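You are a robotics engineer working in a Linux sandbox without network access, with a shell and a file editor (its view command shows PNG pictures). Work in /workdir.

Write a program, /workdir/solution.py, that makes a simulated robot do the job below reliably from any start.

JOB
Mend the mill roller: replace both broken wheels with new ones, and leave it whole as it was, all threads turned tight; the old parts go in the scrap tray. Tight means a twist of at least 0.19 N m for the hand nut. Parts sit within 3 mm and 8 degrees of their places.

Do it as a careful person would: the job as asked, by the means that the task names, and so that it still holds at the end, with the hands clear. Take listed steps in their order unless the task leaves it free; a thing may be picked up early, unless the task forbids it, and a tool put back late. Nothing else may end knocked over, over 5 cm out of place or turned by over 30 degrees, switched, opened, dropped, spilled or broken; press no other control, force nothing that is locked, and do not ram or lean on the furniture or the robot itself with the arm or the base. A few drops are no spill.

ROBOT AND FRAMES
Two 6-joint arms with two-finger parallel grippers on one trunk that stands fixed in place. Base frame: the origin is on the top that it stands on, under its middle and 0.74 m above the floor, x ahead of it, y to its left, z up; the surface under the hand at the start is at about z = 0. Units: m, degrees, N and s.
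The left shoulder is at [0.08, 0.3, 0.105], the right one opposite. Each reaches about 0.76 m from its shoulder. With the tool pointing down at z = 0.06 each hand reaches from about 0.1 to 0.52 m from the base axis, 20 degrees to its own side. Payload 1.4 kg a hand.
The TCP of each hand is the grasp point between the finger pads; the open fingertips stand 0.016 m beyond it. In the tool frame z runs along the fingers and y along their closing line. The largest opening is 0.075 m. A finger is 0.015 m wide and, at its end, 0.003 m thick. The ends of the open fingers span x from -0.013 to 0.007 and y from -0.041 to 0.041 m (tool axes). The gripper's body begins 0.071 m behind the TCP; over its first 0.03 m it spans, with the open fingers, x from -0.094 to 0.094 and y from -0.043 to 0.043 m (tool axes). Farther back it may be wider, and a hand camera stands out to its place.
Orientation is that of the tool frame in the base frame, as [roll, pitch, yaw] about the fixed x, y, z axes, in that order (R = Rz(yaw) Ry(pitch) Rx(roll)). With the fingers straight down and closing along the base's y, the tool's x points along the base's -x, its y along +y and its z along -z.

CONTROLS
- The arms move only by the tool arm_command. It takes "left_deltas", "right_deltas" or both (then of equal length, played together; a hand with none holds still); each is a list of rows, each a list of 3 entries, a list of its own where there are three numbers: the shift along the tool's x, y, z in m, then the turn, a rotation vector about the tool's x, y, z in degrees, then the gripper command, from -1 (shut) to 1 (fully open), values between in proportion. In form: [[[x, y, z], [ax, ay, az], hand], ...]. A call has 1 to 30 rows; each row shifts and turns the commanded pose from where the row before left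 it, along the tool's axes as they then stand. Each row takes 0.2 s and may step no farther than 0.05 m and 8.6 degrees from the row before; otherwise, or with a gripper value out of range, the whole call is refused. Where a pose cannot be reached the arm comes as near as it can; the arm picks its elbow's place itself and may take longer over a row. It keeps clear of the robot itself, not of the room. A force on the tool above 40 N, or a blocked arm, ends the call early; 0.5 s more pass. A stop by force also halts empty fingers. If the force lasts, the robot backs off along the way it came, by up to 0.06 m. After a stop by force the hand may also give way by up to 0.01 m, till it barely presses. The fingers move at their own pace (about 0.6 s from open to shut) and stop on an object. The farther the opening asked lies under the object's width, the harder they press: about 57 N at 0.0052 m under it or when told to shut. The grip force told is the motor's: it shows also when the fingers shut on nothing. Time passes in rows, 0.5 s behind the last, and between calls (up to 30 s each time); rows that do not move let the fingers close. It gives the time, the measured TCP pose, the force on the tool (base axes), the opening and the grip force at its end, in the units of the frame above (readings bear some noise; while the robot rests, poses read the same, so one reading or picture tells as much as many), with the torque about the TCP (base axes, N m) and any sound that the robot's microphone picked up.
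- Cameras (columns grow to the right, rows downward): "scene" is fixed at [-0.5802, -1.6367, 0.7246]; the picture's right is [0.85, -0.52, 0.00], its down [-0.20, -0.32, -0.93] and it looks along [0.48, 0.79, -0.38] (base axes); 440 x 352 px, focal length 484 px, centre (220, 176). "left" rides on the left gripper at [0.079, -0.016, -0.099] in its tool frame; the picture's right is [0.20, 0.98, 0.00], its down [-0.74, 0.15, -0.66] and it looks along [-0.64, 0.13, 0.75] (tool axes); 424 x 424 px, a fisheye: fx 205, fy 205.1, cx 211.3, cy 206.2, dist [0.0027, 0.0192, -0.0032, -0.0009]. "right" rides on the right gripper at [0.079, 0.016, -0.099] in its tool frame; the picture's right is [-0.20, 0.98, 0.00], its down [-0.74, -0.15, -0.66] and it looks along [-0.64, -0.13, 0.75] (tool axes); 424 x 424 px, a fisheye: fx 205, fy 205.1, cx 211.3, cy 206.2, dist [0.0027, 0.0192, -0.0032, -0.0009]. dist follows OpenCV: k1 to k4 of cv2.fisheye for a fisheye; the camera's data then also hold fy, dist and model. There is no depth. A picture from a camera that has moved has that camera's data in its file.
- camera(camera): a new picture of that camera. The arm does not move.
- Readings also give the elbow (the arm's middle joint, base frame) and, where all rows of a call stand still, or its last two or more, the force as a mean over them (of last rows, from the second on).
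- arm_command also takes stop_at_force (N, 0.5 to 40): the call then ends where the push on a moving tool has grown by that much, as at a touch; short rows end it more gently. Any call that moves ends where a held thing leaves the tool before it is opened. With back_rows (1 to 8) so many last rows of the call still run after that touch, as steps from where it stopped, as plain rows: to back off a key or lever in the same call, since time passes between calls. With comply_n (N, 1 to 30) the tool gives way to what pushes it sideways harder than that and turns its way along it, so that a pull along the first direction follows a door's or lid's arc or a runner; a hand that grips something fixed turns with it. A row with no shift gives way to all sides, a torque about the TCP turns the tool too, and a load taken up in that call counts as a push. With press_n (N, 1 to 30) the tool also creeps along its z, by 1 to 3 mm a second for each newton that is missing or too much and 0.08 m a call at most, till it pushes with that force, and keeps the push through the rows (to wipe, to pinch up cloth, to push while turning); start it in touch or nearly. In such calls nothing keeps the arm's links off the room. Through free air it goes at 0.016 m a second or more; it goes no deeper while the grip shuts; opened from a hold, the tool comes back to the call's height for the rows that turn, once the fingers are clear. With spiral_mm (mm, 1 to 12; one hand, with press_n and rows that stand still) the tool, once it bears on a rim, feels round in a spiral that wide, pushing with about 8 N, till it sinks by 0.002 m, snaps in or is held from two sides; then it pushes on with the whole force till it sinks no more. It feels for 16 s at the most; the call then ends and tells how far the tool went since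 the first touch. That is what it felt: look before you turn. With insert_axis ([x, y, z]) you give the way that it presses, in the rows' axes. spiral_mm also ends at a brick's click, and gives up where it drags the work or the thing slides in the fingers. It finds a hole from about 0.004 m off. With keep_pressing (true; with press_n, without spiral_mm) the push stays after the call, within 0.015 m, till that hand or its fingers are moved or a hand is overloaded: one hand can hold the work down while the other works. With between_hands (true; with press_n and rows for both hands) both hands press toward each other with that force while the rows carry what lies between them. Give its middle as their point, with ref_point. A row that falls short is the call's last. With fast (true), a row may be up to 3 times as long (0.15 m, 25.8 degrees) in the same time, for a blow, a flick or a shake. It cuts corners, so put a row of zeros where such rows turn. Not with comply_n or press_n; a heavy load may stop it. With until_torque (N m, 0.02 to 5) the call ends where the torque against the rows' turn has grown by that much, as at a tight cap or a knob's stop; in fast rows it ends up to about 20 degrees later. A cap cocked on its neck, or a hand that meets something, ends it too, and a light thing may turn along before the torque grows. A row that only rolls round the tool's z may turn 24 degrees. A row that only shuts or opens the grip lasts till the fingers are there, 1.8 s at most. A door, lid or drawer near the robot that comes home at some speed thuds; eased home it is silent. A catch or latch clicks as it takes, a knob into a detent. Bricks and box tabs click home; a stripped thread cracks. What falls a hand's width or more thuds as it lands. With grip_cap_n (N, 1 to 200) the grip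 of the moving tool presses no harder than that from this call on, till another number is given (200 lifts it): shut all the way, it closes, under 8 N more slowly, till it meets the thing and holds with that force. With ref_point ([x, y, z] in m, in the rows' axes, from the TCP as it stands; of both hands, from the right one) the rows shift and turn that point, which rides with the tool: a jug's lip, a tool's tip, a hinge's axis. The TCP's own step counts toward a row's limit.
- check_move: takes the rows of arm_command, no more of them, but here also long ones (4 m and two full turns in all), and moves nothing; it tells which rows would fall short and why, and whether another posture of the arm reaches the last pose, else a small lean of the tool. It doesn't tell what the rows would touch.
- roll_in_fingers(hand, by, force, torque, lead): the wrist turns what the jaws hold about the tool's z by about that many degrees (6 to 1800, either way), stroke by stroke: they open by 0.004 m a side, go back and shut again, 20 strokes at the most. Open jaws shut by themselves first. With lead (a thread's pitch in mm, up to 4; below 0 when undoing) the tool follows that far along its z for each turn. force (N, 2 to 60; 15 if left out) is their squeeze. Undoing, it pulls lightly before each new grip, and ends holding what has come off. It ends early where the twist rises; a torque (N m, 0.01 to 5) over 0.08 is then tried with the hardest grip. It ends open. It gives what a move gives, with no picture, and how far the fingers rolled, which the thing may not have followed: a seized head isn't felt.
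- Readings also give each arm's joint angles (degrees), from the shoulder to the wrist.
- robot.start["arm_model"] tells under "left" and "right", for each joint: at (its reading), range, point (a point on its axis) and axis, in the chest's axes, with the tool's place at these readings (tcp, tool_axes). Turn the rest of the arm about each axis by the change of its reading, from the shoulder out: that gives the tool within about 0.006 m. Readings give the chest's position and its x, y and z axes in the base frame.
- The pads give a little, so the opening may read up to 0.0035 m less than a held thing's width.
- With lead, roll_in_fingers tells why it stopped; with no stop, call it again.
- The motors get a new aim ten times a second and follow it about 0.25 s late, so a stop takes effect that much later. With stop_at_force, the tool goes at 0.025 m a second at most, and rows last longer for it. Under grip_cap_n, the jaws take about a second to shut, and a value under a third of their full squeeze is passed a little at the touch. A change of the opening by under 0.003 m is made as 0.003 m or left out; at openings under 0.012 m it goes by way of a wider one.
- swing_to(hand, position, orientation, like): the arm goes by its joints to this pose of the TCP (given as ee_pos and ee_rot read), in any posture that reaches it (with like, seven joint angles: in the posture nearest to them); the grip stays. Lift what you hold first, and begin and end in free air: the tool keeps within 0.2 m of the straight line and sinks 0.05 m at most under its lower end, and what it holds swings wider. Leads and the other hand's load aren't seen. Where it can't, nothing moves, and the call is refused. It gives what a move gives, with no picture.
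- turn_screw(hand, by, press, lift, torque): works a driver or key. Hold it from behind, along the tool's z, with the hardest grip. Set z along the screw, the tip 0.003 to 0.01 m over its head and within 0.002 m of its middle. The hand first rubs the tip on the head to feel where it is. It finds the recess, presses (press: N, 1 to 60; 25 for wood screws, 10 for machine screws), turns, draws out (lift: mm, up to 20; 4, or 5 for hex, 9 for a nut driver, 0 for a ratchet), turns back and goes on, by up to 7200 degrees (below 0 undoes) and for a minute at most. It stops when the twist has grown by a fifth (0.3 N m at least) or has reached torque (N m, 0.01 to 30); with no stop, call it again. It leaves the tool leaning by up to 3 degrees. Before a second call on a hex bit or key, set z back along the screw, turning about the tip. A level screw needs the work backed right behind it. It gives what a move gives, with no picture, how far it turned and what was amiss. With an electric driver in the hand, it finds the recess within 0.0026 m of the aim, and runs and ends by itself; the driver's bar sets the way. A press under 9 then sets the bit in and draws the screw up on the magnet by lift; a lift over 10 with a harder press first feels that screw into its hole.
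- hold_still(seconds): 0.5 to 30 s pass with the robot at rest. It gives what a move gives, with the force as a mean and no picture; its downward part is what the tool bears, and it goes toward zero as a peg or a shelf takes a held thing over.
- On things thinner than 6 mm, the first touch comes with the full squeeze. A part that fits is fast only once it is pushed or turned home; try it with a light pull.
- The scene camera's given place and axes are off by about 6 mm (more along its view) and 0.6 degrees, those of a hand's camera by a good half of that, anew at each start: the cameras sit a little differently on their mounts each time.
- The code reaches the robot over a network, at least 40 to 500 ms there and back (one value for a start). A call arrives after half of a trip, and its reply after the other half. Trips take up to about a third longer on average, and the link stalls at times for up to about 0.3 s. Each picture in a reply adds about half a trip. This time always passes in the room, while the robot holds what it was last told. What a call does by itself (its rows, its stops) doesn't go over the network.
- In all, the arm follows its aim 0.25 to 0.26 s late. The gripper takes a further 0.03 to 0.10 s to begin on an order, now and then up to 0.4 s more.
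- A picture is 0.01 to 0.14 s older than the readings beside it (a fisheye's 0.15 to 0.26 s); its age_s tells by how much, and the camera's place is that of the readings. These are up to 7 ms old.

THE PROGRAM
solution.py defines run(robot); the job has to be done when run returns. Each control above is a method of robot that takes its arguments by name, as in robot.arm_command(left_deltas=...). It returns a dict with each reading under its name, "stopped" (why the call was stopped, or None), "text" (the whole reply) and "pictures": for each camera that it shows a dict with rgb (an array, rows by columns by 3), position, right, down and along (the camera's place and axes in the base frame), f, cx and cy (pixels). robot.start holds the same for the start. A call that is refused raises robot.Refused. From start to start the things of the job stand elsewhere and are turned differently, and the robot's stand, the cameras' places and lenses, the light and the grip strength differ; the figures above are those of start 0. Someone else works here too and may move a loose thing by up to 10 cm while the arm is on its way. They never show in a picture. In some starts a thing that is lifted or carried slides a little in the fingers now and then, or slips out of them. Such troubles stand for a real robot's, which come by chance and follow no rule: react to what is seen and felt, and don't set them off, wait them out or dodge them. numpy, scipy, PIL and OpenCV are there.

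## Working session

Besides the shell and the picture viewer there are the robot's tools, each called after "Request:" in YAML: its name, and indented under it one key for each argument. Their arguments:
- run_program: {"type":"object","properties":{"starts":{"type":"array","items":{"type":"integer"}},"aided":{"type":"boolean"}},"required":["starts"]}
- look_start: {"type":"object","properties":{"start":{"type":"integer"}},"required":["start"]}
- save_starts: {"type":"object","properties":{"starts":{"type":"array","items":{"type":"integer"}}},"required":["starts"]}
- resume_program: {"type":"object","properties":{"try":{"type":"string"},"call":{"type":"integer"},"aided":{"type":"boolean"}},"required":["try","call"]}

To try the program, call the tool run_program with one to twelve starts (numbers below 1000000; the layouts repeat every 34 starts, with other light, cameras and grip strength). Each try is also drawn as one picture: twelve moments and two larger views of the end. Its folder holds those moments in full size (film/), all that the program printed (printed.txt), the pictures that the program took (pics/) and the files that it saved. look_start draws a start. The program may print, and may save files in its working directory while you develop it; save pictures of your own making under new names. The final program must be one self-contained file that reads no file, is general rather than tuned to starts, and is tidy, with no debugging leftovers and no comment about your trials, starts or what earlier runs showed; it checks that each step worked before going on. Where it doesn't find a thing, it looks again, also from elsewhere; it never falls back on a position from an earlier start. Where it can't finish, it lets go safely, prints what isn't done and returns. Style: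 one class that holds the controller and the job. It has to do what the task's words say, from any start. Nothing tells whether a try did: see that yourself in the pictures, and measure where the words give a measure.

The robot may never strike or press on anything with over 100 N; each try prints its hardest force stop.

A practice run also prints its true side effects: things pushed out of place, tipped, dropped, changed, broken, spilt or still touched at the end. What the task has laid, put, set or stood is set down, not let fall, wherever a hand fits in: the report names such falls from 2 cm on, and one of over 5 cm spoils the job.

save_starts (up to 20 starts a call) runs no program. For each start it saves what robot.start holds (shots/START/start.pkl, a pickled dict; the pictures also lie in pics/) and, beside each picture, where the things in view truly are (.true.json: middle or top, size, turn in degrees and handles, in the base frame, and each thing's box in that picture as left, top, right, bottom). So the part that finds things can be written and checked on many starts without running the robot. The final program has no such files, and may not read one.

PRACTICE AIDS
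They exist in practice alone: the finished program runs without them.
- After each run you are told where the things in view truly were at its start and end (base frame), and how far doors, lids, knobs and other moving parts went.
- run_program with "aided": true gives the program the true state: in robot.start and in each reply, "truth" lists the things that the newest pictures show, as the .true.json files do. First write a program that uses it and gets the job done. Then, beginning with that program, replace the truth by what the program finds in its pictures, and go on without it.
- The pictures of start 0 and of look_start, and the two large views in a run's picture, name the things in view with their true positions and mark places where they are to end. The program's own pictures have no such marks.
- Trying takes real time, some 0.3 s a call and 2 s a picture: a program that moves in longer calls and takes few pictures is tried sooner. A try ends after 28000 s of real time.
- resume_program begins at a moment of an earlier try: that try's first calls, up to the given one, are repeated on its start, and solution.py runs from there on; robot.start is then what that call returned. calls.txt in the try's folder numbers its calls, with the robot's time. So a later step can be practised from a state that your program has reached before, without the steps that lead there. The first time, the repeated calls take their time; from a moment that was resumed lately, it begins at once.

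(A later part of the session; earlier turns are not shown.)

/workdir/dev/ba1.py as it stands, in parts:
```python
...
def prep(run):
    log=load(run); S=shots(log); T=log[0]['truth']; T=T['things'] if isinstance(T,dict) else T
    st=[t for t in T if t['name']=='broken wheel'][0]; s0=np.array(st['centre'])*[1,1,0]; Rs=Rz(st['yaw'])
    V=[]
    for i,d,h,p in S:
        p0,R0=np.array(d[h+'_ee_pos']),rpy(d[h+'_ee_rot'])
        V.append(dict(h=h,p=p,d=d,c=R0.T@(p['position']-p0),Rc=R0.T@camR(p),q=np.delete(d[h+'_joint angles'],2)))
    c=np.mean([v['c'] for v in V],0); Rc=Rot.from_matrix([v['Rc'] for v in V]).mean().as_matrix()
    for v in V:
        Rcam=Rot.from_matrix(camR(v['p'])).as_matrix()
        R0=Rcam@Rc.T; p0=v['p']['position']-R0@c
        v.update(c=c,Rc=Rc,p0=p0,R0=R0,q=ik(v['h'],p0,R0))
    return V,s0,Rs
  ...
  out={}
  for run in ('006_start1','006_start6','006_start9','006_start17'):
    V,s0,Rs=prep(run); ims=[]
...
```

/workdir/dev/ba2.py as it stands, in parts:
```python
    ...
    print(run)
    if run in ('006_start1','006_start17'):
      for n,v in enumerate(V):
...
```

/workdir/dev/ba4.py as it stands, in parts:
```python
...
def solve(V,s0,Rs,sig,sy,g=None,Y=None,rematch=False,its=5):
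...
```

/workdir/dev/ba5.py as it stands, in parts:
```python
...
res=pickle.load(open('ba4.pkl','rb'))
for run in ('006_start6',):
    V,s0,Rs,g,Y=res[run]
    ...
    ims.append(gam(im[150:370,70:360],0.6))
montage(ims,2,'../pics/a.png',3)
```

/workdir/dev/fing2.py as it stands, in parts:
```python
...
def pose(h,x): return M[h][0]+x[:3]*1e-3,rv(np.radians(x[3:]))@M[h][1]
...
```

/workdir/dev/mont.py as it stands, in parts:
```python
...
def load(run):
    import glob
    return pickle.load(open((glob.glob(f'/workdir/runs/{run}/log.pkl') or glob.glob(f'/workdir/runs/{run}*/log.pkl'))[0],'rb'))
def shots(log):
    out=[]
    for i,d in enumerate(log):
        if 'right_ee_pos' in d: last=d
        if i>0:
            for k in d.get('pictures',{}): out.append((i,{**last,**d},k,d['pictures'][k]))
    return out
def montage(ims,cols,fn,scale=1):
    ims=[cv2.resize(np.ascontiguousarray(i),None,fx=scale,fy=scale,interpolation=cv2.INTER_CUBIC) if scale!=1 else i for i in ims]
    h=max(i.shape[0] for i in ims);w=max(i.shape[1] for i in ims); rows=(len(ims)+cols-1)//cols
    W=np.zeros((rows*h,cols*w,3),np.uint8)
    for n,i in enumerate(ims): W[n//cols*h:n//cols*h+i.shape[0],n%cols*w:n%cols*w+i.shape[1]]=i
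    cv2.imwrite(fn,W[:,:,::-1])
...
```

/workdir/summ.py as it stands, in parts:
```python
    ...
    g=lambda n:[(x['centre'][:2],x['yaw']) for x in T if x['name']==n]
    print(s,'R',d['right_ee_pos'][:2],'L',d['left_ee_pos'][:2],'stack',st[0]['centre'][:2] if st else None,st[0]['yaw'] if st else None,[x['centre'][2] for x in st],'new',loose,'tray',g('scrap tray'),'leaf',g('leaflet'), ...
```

```bash
mkdir -p /workdir/src; cd /workdir/src; cat > a_geometry.py <<'E'
"""Mend the mill roller: take it apart, scrap the two broken wheels, build it up with new ones.

The arms' readings are some millimetres and degrees off, so each arm is calibrated against what
its hand camera sees, and every grasp and insertion is aimed by fitting part outlines to pictures.
Lengths are in metres and angles in degrees; a pose is a pair (position, rotation matrix).
"""
import itertools
import math
from types import SimpleNamespace

import cv2
import numpy as np
from scipy import ndimage
from scipy.spatial.transform import Rotation

MM = 1e-3
UP = np.array([0.0, 0.0, 1.0])

# The robot.
HANDS = ("left", "right")
INWARD = {"left": -1, "right": 1}
FOOT = {"left": np.array([0.06, 0.3, 0.0]), "right": np.array([0.06, -0.3, 0.0])}
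SHOULDER = np.array([0.02, 0.0, 0.105])
UPPER_ARM = np.array([0.0, 0.0, 0.264])
FOREARM = np.array([0.245, 0.0, 0.06])
WRIST = np.array([0.0, 0.0, -0.074])
HAND = np.array([-0.044, 0.0, -0.1663])
POINT_DOWN = np.diag([-1.0, 1.0, -1.0])
JOINT_MIN = np.array([-148.0, -88.0, 2.0, -88.0, 2.0, -118.0])
JOINT_MAX = np.array([173.0, 118.0, 175.0, 88.0, 178.0, 118.0])
FULL_GAP = 0.075
TIP = 0.016
FINGER = MM * np.array([[-56.3, 3.0, -40.0], [-6.4, 0.1, 16.0], [6.3, 0.5, 16.0],
                        [6.1, 3.2, 16.0], [6.2, 7.9, -11.0], [6.0, 24.9, -51.4]])
# An arm's errors: six joint zeros, the foot's shift (mm) and tilt, the camera's shift (mm) and turn.
ERROR_SPREAD = np.array([1.0, 1.5, 1.5, 2.5, 2.0, 3.0, 10, 10, 6, 1.0, 1.0, 4, 3, 5, 0.25, 0.25, 0.25])


# ---------------------------------------------------------------- poses and arm kinematics

def turn(vector):
    return Rotation.from_rotvec(vector, degrees=True).as_matrix()


def turn_vector(rotation):
    return Rotation.from_matrix(rotation).as_rotvec(degrees=True)


def about_y(angle):
    c, s = math.cos(math.radians(angle)), math.sin(math.radians(angle))
    return np.array([[c, 0, s], [0, 1, 0], [-s, 0, c]])


def about_z(angle):
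    c, s = math.cos(math.radians(angle)), math.sin(math.radians(angle))
    return np.array([[c, -s, 0], [s, c, 0], [0, 0, 1]])


def wrap(angle, period=360.0):
    return (angle + period / 2) % period - period / 2


def bearing(vector):
    return math.degrees(math.atan2(vector[1], vector[0]))


def compose(a, b):
    return a[0] + a[1] @ b[0], a[1] @ b[1]


def invert(a):
    return -a[1].T @ a[0], a[1].T


def shifted(pose, shift):
    return pose[0] + shift, pose[1]


def nudged(pose, x):
    """The pose moved by x[:3] (mm) and turned by x[3:], both along its own axes."""
    return compose(pose, (MM * x[:3], turn(x[3:])))


def attitude(heading, lean):
    """Fingers down, leaning toward the heading; they close level and across it."""
    return about_z(heading) @ about_y(-lean) @ POINT_DOWN


def arm_chain(hand, q):
    """Shoulder, elbow, wrist and the tool's pose for six joint angles."""
    side = INWARD[hand]
    frame = about_z(side * q[0])
    shoulder = FOOT[hand] + frame @ SHOULDER
    elbow = shoulder + frame @ about_y(q[1]) @ UPPER_ARM
    wrist = elbow + frame @ about_y(q[1] + q[2] - 90) @ FOREARM
    frame = frame @ about_y(q[1] + q[2] + q[3] - 180)
    palm = frame @ turn([-side * (q[4] - 90), 0, 0]) @ about_z(-side * q[5])
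    return shoulder, elbow, wrist, (wrist + frame @ WRIST + palm @ HAND, palm @ POINT_DOWN)


def joint_angles(hand, pose):
    """The elbow-up joint angles for a tool pose, or None beyond the arm's length."""
    side = INWARD[hand]
    palm = pose[1] @ POINT_DOWN
    centre = pose[0] - palm @ HAND - FOOT[hand]
    swing = bearing(centre)
    pitch, sway, roll = Rotation.from_matrix(about_z(-swing) @ palm).as_euler("YXZ", degrees=True)
    x, _, z = about_z(-swing) @ centre - about_y(pitch) @ WRIST - SHOULDER
    upper, fore = UPPER_ARM[2], np.linalg.norm(FOREARM)
    cosine = (x * x + z * z - upper ** 2 - fore ** 2) / (2 * upper * fore)
    if abs(cosine) > 1:
        return None
    bend = math.acos(cosine)
    lift = math.degrees(math.atan2(x, z) - math.atan2(fore * math.sin(bend), upper + fore * cosine))
    elbow = math.degrees(bend + math.atan2(FOREARM[2], FOREARM[0]))
    return np.array([side * swing, lift, elbow, pitch + 180 - lift - elbow, 90 - side * sway, -side * roll])


def foot_error(hand, error):
    tilt = turn([error[9], error[10], 0])
    return FOOT[hand] - tilt @ FOOT[hand] + MM * error[6:9], tilt


def true_tool(hand, q, error):
    return compose(foot_error(hand, error), arm_chain(hand, q + error[:6])[3])


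E
cat > b_edges.py <<'E'
# ---------------------------------------------------------------- pictures and edge fitting

def project(view, points):
    """Pixels of points given in the camera's axes."""
    radius = np.hypot(points[..., 0], points[..., 1]) + 1e-12
    angle = np.arctan2(radius, points[..., 2])
    bent = angle * np.polyval([*view.dist[::-1], 1.0], angle * angle)
    return view.centre + view.focal * points[..., :2] * (bent / radius)[..., None]


def pixels(view, camera, points):
    return project(view, (points - camera[0]) @ camera[1])


def sight_lines(view, camera, uv):
    offset = (np.asarray(uv, float) - view.centre) / view.focal
    bent = np.linalg.norm(offset, axis=-1, keepdims=True) + 1e-12
    angle = bent
    for _ in range(8):
        angle = bent / np.polyval([*view.dist[::-1], 1.0], angle * angle)
    return np.concatenate([offset / bent * np.sin(angle), np.cos(angle)], -1) @ camera[1].T


def on_level(view, camera, uv, height):
    ray = sight_lines(view, camera, uv)
    return camera[0] + ray * ((height - camera[0][2]) / np.minimum(ray[..., 2:], -1e-6))


def sample(image, uv):
    height, width = image.shape[:2]
    u, v = np.clip(uv[..., 0], 0, width - 1.001), np.clip(uv[..., 1], 0, height - 1.001)
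    column, row = u.astype(int), v.astype(int)
    a, b = (u - column)[..., None], (v - row)[..., None]
    return ((image[row, column] * (1 - a) + image[row, column + 1] * a) * (1 - b)
            + (image[row + 1, column] * (1 - a) + image[row + 1, column + 1] * a) * b)


def within(mask, uv):
    column, row = np.rint(uv[..., 0]).astype(int), np.rint(uv[..., 1]).astype(int)
    inside = (column >= 0) & (row >= 0) & (column < mask.shape[1]) & (row < mask.shape[0])
    return inside & mask[row * inside, column * inside]


def edges(points, tangents, contrast, keep=True, tag=""):
    """Edge samples. Outside is to the right of the tangent as the camera sees it; contrast is
    the colour change expected from inside to outside, or zeros for any change."""
    points = np.asarray(points, float)
    keep = np.broadcast_to(keep, len(points))
    return SimpleNamespace(points=points[keep], tangents=np.broadcast_to(tangents, points.shape)[keep],
                           contrast=np.broadcast_to(contrast, points.shape)[keep],
                           tags=np.full(keep.sum(), tag, object))


def joined(*groups):
    return SimpleNamespace(**{name: np.concatenate([getattr(group, name) for group in groups])
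                              for name in ("points", "tangents", "contrast", "tags")})


def edge_pixels(view, camera, outline):
    """Where the edge samples lie in the picture, and their outward normals there."""
    uv = pixels(view, camera, outline.points)
    along = pixels(view, camera, outline.points + 1e-4 * outline.tangents) - uv
    along /= np.linalg.norm(along, axis=1, keepdims=True) + 1e-12
    return uv, along[:, ::-1] * [-1, 1]


def edge_strengths(view, uv, normals, contrast, steps):
    """How strongly the colour changes as expected, at each step along each normal."""
    across = normals[:, ::-1] * [1, -1]
    spots = (uv[:, None, None] + steps[None, :, None, None] * normals[:, None, None]
             + np.array([-0.7, 0, 0.7])[None, None, :, None] * across[:, None, None])
    profile = sample(view.rgb, spots).mean(2)
    slope = 2 * ndimage.gaussian_filter1d(profile, 1.2, axis=1, order=1)
    signed = (slope * contrast[:, None]).sum(-1)
    strength = np.where(contrast.any(1)[:, None], signed, np.linalg.norm(slope, axis=-1))
    return strength / (profile.mean((1, 2))[:, None] + 20)


def match_edges(view, camera, outline, reach, usable):
    """Finds each edge sample in the picture, within reach pixels of where it is expected."""
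    uv, normals = edge_pixels(view, camera, outline)
    shown = within(usable, uv)
    uv, normals = uv[shown], normals[shown]
    steps = np.arange(-reach - 2, reach + 2.01, 0.5)
    strength = edge_strengths(view, uv, normals, outline.contrast[shown], steps)
    score = strength * np.exp(-0.5 * (steps / reach) ** 2)
    score[:, :4] = score[:, -4:] = -1
    rows, best = np.arange(len(uv)), score.argmax(1)
    before, peak, after = strength[rows, best - 1], strength[rows, best], strength[rows, best + 1]
    offset = 0.5 * (before - after) / np.minimum(before - 2 * peak + after, -1e-9)
    found = (np.abs(offset) <= 1) & (peak > 0.025)
    return SimpleNamespace(points=outline.points[shown], normals=normals, tags=outline.tags[shown],
                           uv=uv + (steps[best] + 0.5 * np.clip(offset, -1, 1))[:, None] * normals,
                           weights=found * np.clip(peak / 0.08, 0, 1))


def misfit(view, camera, match):
    return ((pixels(view, camera, match.points) - match.uv) * match.normals).sum(1)


def fit_edges(sights, x, spread, reaches, prior=None):
    """Adjusts x so that model outlines fall on the pictures' edges.

    A sight is (view, camera, outline, usable): camera(x) is the camera's pose in the model's
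    frame, outline(eye) the edges seen from there, usable the pixels that may show them.
    """
    x, spread = np.array(x, float), np.asarray(spread, float)
    prior = x.copy() if prior is None else prior
    for reach in reaches:
        matches = [match_edges(view, camera(x), outline(camera(x)[0]), reach, usable)
                   for view, camera, outline, usable in sights]
        trust = np.concatenate([match.weights for match in matches])

        def misfits(y):
            return np.concatenate([misfit(view, camera(y), match)
                                   for (view, camera, _, _), match in zip(sights, matches)])

        errors = misfits(x)
        slopes = np.stack([misfits(x + step) - errors for step in 0.01 * np.diag(spread)], 1) / 0.01
        step = np.zeros(len(x))
        for scale in (0.6 * reach, 0.4 * reach, 0.25 * reach, 0.2 * reach):
            weights = trust / (1 + ((errors + slopes @ step) / scale) ** 2) / 0.5 ** 2
            stiffness = slopes.T @ (weights[:, None] * slopes) + np.eye(len(x))
            step = -np.linalg.solve(stiffness, slopes.T @ (weights * errors) + (x - prior) / spread)
        x += step * spread
    errors = misfits(x)
    good = (np.abs(errors) < 0.7) & (trust > 0)
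    tags = np.concatenate([match.tags for match in matches])
    return SimpleNamespace(x=x, good=int(good.sum()), share=good.sum() / max(len(good), 1),
                           shares={tag: good[tags == tag].mean() for tag in set(tags)},
                           spread=spread * np.sqrt(np.diag(np.linalg.inv(stiffness))), matches=matches)


def edge_scores(view, camera, outline, shifts, usable, blur=1.2):
    """How well the outline fits the picture when moved by each of the shifts."""
    smooth = cv2.GaussianBlur(view.rgb, (0, 0), blur)
    level = smooth.mean(2, keepdims=True) + 20
    slopes = np.dstack([np.gradient(smooth, axis=1) / level, np.gradient(smooth, axis=0) / level])
    normals = edge_pixels(view, camera, outline)[1]
    uv = pixels(view, camera, outline.points[None] + shifts[:, None])
    found = sample(slopes, uv)
    slope = found[..., :3] * normals[:, :1] + found[..., 3:] * normals[:, 1:]
    strength = np.where(outline.contrast.any(1), (slope * outline.contrast).sum(-1),
                        np.linalg.norm(slope, axis=-1))
    return (np.clip(strength / 0.15, -1, 1) * within(usable, uv)).mean(1)


def grid(*axes):
    return np.stack(np.meshgrid(*axes, indexing="ij"), -1).reshape(-1, len(axes))


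E
cat > c_models.py <<'E'
# ---------------------------------------------------------------- outlines of the things

BRIGHTER = np.array([0.65, 0.6, 0.3])
LESS_GREEN = np.array([1.0, -0.7, 0.0])
LESS_BLUE = np.array([0.6, 0.2, -0.8])
ANY_CHANGE = np.zeros(3)


def ring(radius, count):
    angles = np.linspace(0, 2 * np.pi, count, endpoint=False)
    radial = np.stack([np.cos(angles), np.sin(angles), 0 * angles], 1)
    return radius * radial, np.cross(UP, radial)


def polyline(corners, counts, margin=0.1):
    """Points and tangents along the stretches between consecutive corners."""
    points, tangents = [], []
    for a, b, count in zip(corners[:-1], corners[1:], counts):
        shares = np.linspace(margin, 1 - margin, count) if count > 1 else np.full(count, 0.5)
        points.append(a + shares[:, None] * (b - a))
        tangents.append(np.tile((b - a) / np.linalg.norm(b - a), (count, 1)))
    return np.concatenate(points), np.concatenate(tangents)


def rectangle(half_x, half_y, count, margin=0.1):
    corners = np.array([[1, -1, 0], [1, 1, 0], [-1, 1, 0], [-1, -1, 0], [1, -1, 0]]) * [half_x, half_y, 0]
    return polyline(corners, [count] * 4, margin)


def facing(eye, points, tangents):
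    """Whether the wall under a counter-clockwise contour is turned toward the eye."""
    return ((eye - points) * np.cross(tangents, UP)).sum(1) > 0


def silhouette(eye, points, tangents, bottom, top):
    """The outline of an upright prism: its foot where it faces the eye, else its top."""
    return points + np.where(facing(eye, points, tangents), bottom, top)[:, None] * UP


def behind(eye, points, radius, bottom, top, centre=(0.0, 0.0)):
    """Whether an upright cylinder stands between the eye and each point."""
    start, way = points[:, :2] - centre, eye - points
    rise = np.where(np.abs(way[:, 2]) < 1e-6, 1e-6, way[:, 2])
    ends = np.sort(np.clip((np.array([[bottom], [top]]) - points[:, 2]) / rise, 0, 1), axis=0)
    nearest = np.clip(-(start * way[:, :2]).sum(1) / ((way[:, :2] ** 2).sum(1) + 1e-12), *ends)
    return (ends[1] > ends[0]) & (np.linalg.norm(start + nearest[:, None] * way[:, :2], axis=1) < radius)


def finger_outline(eye, gap):
    groups = []
    for side in (-1, 1):
        points, tangents = polyline((FINGER + [0, gap / 2, 0]) * [1, side, 1], (16, 2, 1, 7, 12))
        groups.append(edges(points, side * tangents, BRIGHTER, points[:, 2] > -0.032 - (points[:, 0] > 0)))
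    return joined(*groups)


def stand_outline(eye, pile_top):
    """The base plate and the green flange on it."""
    points, tangents = rectangle(*PLATE[:2], 24, 0.04)
    points = silhouette(eye, points, tangents, 0, PLATE[2])
    plate = edges(points, tangents, BRIGHTER, ~behind(eye, points, 0.031, 0.02, pile_top), "plate")
    points, tangents = ring(FLANGE[0], 48)
    points = silhouette(eye, points, tangents, PLATE[2], FLANGE[1])
    return joined(plate, edges(points, tangents, LESS_GREEN, ~behind(eye, points, 0.031, 0.02, pile_top), "flange"))


def nut_outline(eye, yaw=0.0, shape=None):
    """The five-lobed knob, with its foot at the origin."""
    r0, r5, r10, z0, z1 = NUT_SHAPE if shape is None else shape
    angles = np.linspace(0, 2 * np.pi, 80, endpoint=False)
    points = ring(1.0, 80)[0] * (r0 + r5 * np.cos(5 * angles) + r10 * np.cos(10 * angles))[:, None]
    tangents = np.roll(points, -1, 0) - np.roll(points, 1, 0)
    tangents /= np.linalg.norm(tangents, axis=1, keepdims=True)
    near = facing(eye, points, tangents)
    outer = near == ((eye - points)[:, :2] * points[:, :2]).sum(1).__gt__(0)
    return edges(silhouette(eye, points, tangents, z0, z1), tangents, LESS_BLUE, outer, "nut")


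PLATE = (0.07, 0.055, 0.012)
FLANGE = (0.036, 0.016)
NUT_SHAPE = MM * np.array([22.3, 2.7, 0, 17, 26])
E
cd ../dev; cat > lib.py <<'E'
import glob,pickle,sys
for _f in sorted(glob.glob('/workdir/src/[abc]_*.py')): exec(open(_f).read())
from mont import load,shots,montage
np.set_printoptions(precision=4,suppress=True,linewidth=170)
def rp(d,h): return np.array(d[h+'_ee_pos']),Rotation.from_euler('xyz',d[h+'_ee_rot'],degrees=True).as_matrix()
def cp(p): return np.array(p['position']),Rotation.from_matrix(np.stack([p['right'],p['down'],p['along']],1)).as_matrix()
def mkview(log,d,h,p):
    mount=compose(invert(rp(log[0],h)),cp(log[0]['pictures'][h]))
    v=SimpleNamespace(rgb=np.asarray(p['rgb'],np.float32),dist=np.array(p['dist']),centre=np.array([p['cx'],p['cy']]),focal=np.array([p['f'],p['fy']]),hand=h,gap=d[h+'_finger_gap'],mount=mount,d=d)
    v.q=joint_angles(h,compose(cp(p),invert(mount)))
    yy,xx=np.mgrid[:424,:424]; v.lens=(np.hypot(xx-211.5,yy-211.5)<222)&(xx>3)&(yy>3)&(xx<420)&(yy<420)
    return v
def camera(v,e): return compose(true_tool(v.hand,v.q,e),nudged(v.mount,np.r_[v.mount[1].T@e[11:14],e[14:17]]))
def truth(d):
    T=d['truth']; return T['things'] if isinstance(T,dict) else T
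def gam(im,g=0.6): return (255*(np.clip(im,0,255)/255.)**g).astype(np.uint8)
def overlay(v,cam,m,scale=4,half=60,g=0.7,centre=None):
    uv=pixels(v,cam,m.points); c=(uv.mean(0) if centre is None else np.array(centre)).astype(int); x0,y0=np.clip(c-half,0,424-2*half)
    im=cv2.resize(gam(v.rgb[y0:y0+2*half,x0:x0+2*half],g),None,fx=scale,fy=scale,interpolation=cv2.INTER_CUBIC)
    e=misfit(v,cam,m) if hasattr(m,'uv') else np.zeros(len(uv)); W=m.weights if hasattr(m,'uv') else np.ones(len(uv))
    for p,a,w in zip(uv,e,W):
        q=(p-[x0,y0]+.5)*scale-.5; cv2.circle(im,tuple(np.rint(q).astype(int).tolist()),1,(255,255,0) if w==0 else (0,255,255) if abs(a)<.7 else (255,0,0),-1)
    return im
def virt(v,cam,target,half,n=400,up=(0,0,1),g=0.7):
    z=np.array(target)-cam[0]; z/=np.linalg.norm(z); x=np.cross(z,up); x/=np.linalg.norm(x); y=np.cross(z,x)
    a=(np.arange(n)-n/2+0.5)*2*half/n
    uv=pixels(v,cam,np.array(target)+a[None,:,None]*x+a[:,None,None]*y).astype(np.float32)
    return gam(cv2.remap(v.rgb,uv[...,0],uv[...,1],cv2.INTER_CUBIC),g)
def ortho(v,cam,c,half,n=400,g=0.7):
    a=(np.arange(n)-n/2+0.5)*2*half/n
    uv=pixels(v,cam,np.array(c)+a[None,:,None]*[1,0,0]+a[:,None,None]*[0,-1,0]).astype(np.float32)
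    return gam(cv2.remap(v.rgb,uv[...,0],uv[...,1],cv2.INTER_CUBIC),g)
E
cat > n1.py <<'E'
from lib import *
import time
ims=[];keep={}
for run in ('006_start1','006_start6','006_start9','006_start17'):
    log=load(run); V=[mkview(log,d,h,p) for i,d,h,p in shots(log)]; t0=time.time()
    st=[t for t in truth(log[0]) if t['name']=='broken wheel'][0]; S=(np.array(st['centre'])*[1,1,0],about_z(st['yaw']))
    ny=[t for t in truth(log[0]) if t['name']=='hand nut'][0]['yaw']-st['yaw']
    v=SimpleNamespace(**vars(V[0])); v.rgb=np.median([a.rgb for a in V[:6]],0).astype(np.float32)
    D=grid(np.arange(-9,9.1),np.arange(-9,9.1),np.arange(-18,18.1,3))@v.mount[1].T
    e=np.zeros(17); e[11:14]=D[edge_scores(v,v.mount,finger_outline(None,0.075),-MM*D,v.lens).argmax()]
    cm=lambda x:nudged(v.mount,np.r_[v.mount[1].T@x[:3],x[3:]])
    f=fit_edges([(v,cm,lambda eye:finger_outline(eye,0.075),v.lens)],e[11:],ERROR_SPREAD[11:],(3,2,2),np.zeros(6)); e[11:]=f.x
    print(run,'mount',f.x.round(2),f.share,f.spread.round(2))
    v=V[1]; o=stand_outline(compose(invert(S),camera(v,e))[0],0.18); best=(-9,)
    for yaw in range(-6,7,3):
        Sy=(S[0],S[1]@about_z(yaw)); D=MM*grid(np.arange(-45,46,3),np.arange(-45,46,3),np.arange(-20,21,10))
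        sc=edge_scores(v,compose(invert(Sy),camera(v,e)),o,D,v.lens,1.5)
        if sc.max()>best[0]: best=(sc.max(),compose(Sy,(D[sc.argmax()],np.eye(3))))
    # start from the error which explains the coarse find
    want=compose(S,compose(invert(best[1]),camera(v,e)))
    from scipy.optimize import least_squares
    sp=ERROR_SPREAD.copy(); sp[11:14]=0.5; pr=e.copy()
    e=least_squares(lambda x:np.r_[(camera(v,x)[0]-want[0])/2e-3,turn_vector(camera(v,x)[1]@want[1].T)/.5,(x-pr)/sp],e).x
    sights=lambda Vs:[(v,(lambda x,v=v:compose(invert(S),camera(v,x))),lambda eye:stand_outline(eye,0.18),v.lens) for v in Vs]
    for Vs,re in (([V[1]],(5,3)),([V[i] for i in (1,4,6,8,10,13)],(6,4,3)),(V,(6,4,2))):
        f=fit_edges(sights(Vs),e,sp,re,pr); e=f.x
    print('  plate',e.round(1),round(f.share,2),round(time.time()-t0,1))
    keep[run]=(V,S,e,pr,sp,ny)
    for i in (1,11,14): ims.append(ortho(V[i],compose(invert(S),camera(V[i],e)),[0,0,0.175],0.04))
pickle.dump(keep,open('n1.pkl','wb'))
montage(ims[:6],3,'../pics/a.png')
E
python3 n1.py
```

```text
006_start1 mount [ 3.8   9.34  0.49  0.03  0.14 -0.09] 0.08108108108108109 [0.63 0.66 1.21 0.25 0.24 0.24]
  plate [-0.1  1.5 -0.7  0.7 -0.2 -0.6  3.2 -2.1 -3.8  0.3 -1.5  4.   6.3 -6.8 -0.7 -1.3  0.9] 0.93 1.8
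006_start6 mount [-2.14  8.34  9.76  0.01  0.18  0.02] 0.14864864864864866 [0.54 0.62 1.39 0.24 0.24 0.23]
  plate [ 0.4  1.3 -1.   4.1  2.   2.2 15.9 -0.5 -6.3  0.1 -0.6 -2.1  5.3  2.  -0.6 -1.2  1. ] 0.93 1.6
006_start9 mount [ 5.49 -8.61 -2.62 -0.   -0.16  0.05] 0.04054054054054054 [0.78 0.71 1.71 0.25 0.24 0.25]
  plate [-0.4  0.9 -0.1  2.6  0.4  3.  12.9  2.8 -6.1 -0.3 -1.1  5.3 -2.8 -8.  -0.9  2.2 -2.3] 0.93 1.9
006_start17 mount [-5.18 -5.62  9.25 -0.07 -0.09  0.09] 0.1891891891891892 [0.42 0.59 0.76 0.22 0.24 0.19]
  plate [-0.1  2.2 -0.6 -0.  -1.1 -5.4  0.8 -0.1 -2.7 -1.4 -2.2  1.9 -2.8 -2.8 -0.4  1.6 -1.2] 0.83 1.8
```

```bash
cd /workdir && ls -la . src dev runs | head -120 && cat src/a_geometry.py
```

```text
.:
total 40
drwxr-xr-x  8 agent agent 4096 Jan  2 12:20 .
drwxr-xr-x 22 root  root  4096 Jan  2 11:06 ..
drwxr-xr-x  2 agent agent 4096 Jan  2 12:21 dev
drwxr-xr-x  2 agent agent 4096 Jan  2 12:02 pics
drwxr-xr-x 10 agent agent 4096 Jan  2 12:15 runs
drwxr-xr-x 37 agent agent 4096 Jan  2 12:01 shots
-rw-r--r--  1 agent agent 3658 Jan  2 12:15 solution.py
drwxr-xr-x  2 agent agent 4096 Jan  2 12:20 src
drwxr-xr-x  3 agent agent 4096 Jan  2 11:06 start0
-rw-r--r--  1 agent agent 1053 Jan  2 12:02 summ.py

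dev:
total 435524
drwxr-xr-x 2 agent agent      4096 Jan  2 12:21 .
drwxr-xr-x 8 agent agent      4096 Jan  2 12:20 ..
-rw-r--r-- 1 agent agent      1792 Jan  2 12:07 ba0.py
-rw-r--r-- 1 agent agent  61606999 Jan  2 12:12 ba1.pkl
-rw-r--r-- 1 agent agent      3029 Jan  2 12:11 ba1.py
-rw-r--r-- 1 agent agent       848 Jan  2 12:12 ba2.py
-rw-r--r-- 1 agent agent      1707 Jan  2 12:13 ba3.py
-rw-r--r-- 1 agent agent  61627332 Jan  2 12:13 ba4.pkl
-rw-r--r-- 1 agent agent      2630 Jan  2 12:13 ba4.py
-rw-r--r-- 1 agent agent       377 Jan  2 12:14 ba5.py
-rw-r--r-- 1 agent agent      1254 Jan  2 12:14 ba6.py
-rw-r--r-- 1 agent agent      3036 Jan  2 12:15 base.py
-rw-r--r-- 1 agent agent       886 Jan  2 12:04 e1.py
-rw-r--r-- 1 agent agent      1700 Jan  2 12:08 e2.py
-rw-r--r-- 1 agent agent       622 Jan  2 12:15 e3.py
-rw-r--r-- 1 agent agent      3292 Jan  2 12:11 edge.py
-rw-r--r-- 1 agent agent      4443 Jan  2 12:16 fing.py
-rw-r--r-- 1 agent agent      3190 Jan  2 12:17 fing2.py
-rw-r--r-- 1 agent agent      1998 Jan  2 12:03 kin.py
-rw-r--r-- 1 agent agent      2386 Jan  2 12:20 lib.py
-rw-r--r-- 1 agent agent      1250 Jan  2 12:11 mont.py
-rw-r--r-- 1 agent agent 322645265 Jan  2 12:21 n1.pkl
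-rw-r--r-- 1 agent agent      2188 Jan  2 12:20 n1.py
-rw-r--r-- 1 agent agent       513 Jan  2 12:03 t1.py
-rw-r--r-- 1 agent agent      1255 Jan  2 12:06 vis.py

runs:
total 40
drwxr-xr-x 10 agent agent 4096 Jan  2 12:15 .
drwxr-xr-x  8 agent agent 4096 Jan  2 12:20 ..
drwxr-xr-x  3 agent agent 4096 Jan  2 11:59 002_start1
drwxr-xr-x  4 agent agent 4096 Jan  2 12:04 004_start0
drwxr-xr-x  4 agent agent 4096 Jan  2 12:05 005_start0
drwxr-xr-x  4 agent agent 4096 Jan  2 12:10 006_start1
drwxr-xr-x  4 agent agent 4096 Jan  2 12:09 006_start17
drwxr-xr-x  4 agent agent 4096 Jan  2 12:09 006_start6
drwxr-xr-x  4 agent agent 4096 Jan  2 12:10 006_start9
drwxr-xr-x  4 agent agent 4096 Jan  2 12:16 007_start1

src:
total 28
drwxr-xr-x 2 agent agent 4096 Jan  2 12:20 .
drwxr-xr-x 8 agent agent 4096 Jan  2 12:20 ..
-rw-r--r-- 1 agent agent 4472 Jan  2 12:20 a_geometry.py
-rw-r--r-- 1 agent agent 7461 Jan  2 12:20 b_edges.py
-rw-r--r-- 1 agent agent 3740 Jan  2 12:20 c_models.py
"""Mend the mill roller: take it apart, scrap the two broken wheels, build it up with new ones.

The arms' readings are some millimetres and degrees off, so each arm is calibrated against what
its hand camera sees, and every grasp and insertion is aimed by fitting part outlines to pictures.
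Lengths are in metres and angles in degrees; a pose is a pair (position, rotation matrix).
"""
import itertools
import math
from types import SimpleNamespace

import cv2
import numpy as np
from scipy import ndimage
from scipy.spatial.transform import Rotation

MM = 1e-3
UP = np.array([0.0, 0.0, 1.0])

# The robot.
HANDS = ("left", "right")
INWARD = {"left": -1, "right": 1}
FOOT = {"left": np.array([0.06, 0.3, 0.0]), "right": np.array([0.06, -0.3, 0.0])}
SHOULDER = np.array([0.02, 0.0, 0.105])
UPPER_ARM = np.array([0.0, 0.0, 0.264])
FOREARM = np.array([0.245, 0.0, 0.06])
WRIST = np.array([0.0, 0.0, -0.074])
HAND = np.array([-0.044, 0.0, -0.1663])
POINT_DOWN = np.diag([-1.0, 1.0, -1.0])
JOINT_MIN = np.array([-148.0, -88.0, 2.0, -88.0, 2.0, -118.0])
JOINT_MAX = np.array([173.0, 118.0, 175.0, 88.0, 178.0, 118.0])
FULL_GAP = 0.075
TIP = 0.016
FINGER = MM * np.array([[-56.3, 3.0, -40.0], [-6.4, 0.1, 16.0], [6.3, 0.5, 16.0],
                        [6.1, 3.2, 16.0], [6.2, 7.9, -11.0], [6.0, 24.9, -51.4]])
# An arm's errors: six joint zeros, the foot's shift (mm) and tilt, the camera's shift (mm) and turn.
ERROR_SPREAD = np.array([1.0, 1.5, 1.5, 2.5, 2.0, 3.0, 10, 10, 6, 1.0, 1.0, 4, 3, 5, 0.25, 0.25, 0.25])


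# ---------------------------------------------------------------- poses and arm kinematics

def turn(vector):
    return Rotation.from_rotvec(vector, degrees=True).as_matrix()


def turn_vector(rotation):
    return Rotation.from_matrix(rotation).as_rotvec(degrees=True)


def about_y(angle):
    c, s = math.cos(math.radians(angle)), math.sin(math.radians(angle))
    return np.array([[c, 0, s], [0, 1, 0], [-s, 0, c]])


def about_z(angle):
    c, s = math.cos(math.radians(angle)), math.sin(math.radians(angle))
    return np.array([[c, -s, 0], [s, c, 0], [0, 0, 1]])


def wrap(angle, period=360.0):
    return (angle + period / 2) % period - period / 2


def bearing(vector):
    return math.degrees(math.atan2(vector[1], vector[0]))


def compose(a, b):
    return a[0] + a[1] @ b[0], a[1] @ b[1]


def invert(a):
    return -a[1].T @ a[0], a[1].T


def shifted(pose, shift):
    return pose[0] + shift, pose[1]


def nudged(pose, x):
    """The pose moved by x[:3] (mm) and turned by x[3:], both along its own axes."""
    return compose(pose, (MM * x[:3], turn(x[3:])))


def attitude(heading, lean):
    """Fingers down, leaning toward the heading; they close level and across it."""
    return about_z(heading) @ about_y(-lean) @ POINT_DOWN


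def arm_chain(hand, q):
    """Shoulder, elbow, wrist and the tool's pose for six joint angles."""
    side = INWARD[hand]
    frame = about_z(side * q[0])
    shoulder = FOOT[hand] + frame @ SHOULDER
    elbow = shoulder + frame @ about_y(q[1]) @ UPPER_ARM
    wrist = elbow + frame @ about_y(q[1] + q[2] - 90) @ FOREARM
    frame = frame @ about_y(q[1] + q[2] + q[3] - 180)
    palm = frame @ turn([-side * (q[4] - 90), 0, 0]) @ about_z(-side * q[5])
    return shoulder, elbow, wrist, (wrist + frame @ WRIST + palm @ HAND, palm @ POINT_DOWN)


def joint_angles(hand, pose):
    """The elbow-up joint angles for a tool pose, or None beyond the arm's length."""
    side = INWARD[hand]
    palm = pose[1] @ POINT_DOWN
    centre = pose[0] - palm @ HAND - FOOT[hand]
    swing = bearing(centre)
    pitch, sway, roll = Rotation.from_matrix(about_z(-swing) @ palm).as_euler("YXZ", degrees=True)
    x, _, z = about_z(-swing) @ centre - about_y(pitch) @ WRIST - SHOULDER
    upper, fore = UPPER_ARM[2], np.linalg.norm(FOREARM)
    cosine = (x * x + z * z - upper ** 2 - fore ** 2) / (2 * upper * fore)
    if abs(cosine) > 1:
        return None
    bend = math.acos(cosine)
    lift = math.degrees(math.atan2(x, z) - math.atan2(fore * math.sin(bend), upper + fore * cosine))
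    elbow = math.degrees(bend + math.atan2(FOREARM[2], FOREARM[0]))
    return np.array([side * swing, lift, elbow, pitch + 180 - lift - elbow, 90 - side * sway, -side * roll])


def foot_error(hand, error):
    tilt = turn([error[9], error[10], 0])
    return FOOT[hand] - tilt @ FOOT[hand] + MM * error[6:9], tilt


def true_tool(hand, q, error):
    return compose(foot_error(hand, error), arm_chain(hand, q + error[:6])[3])
```

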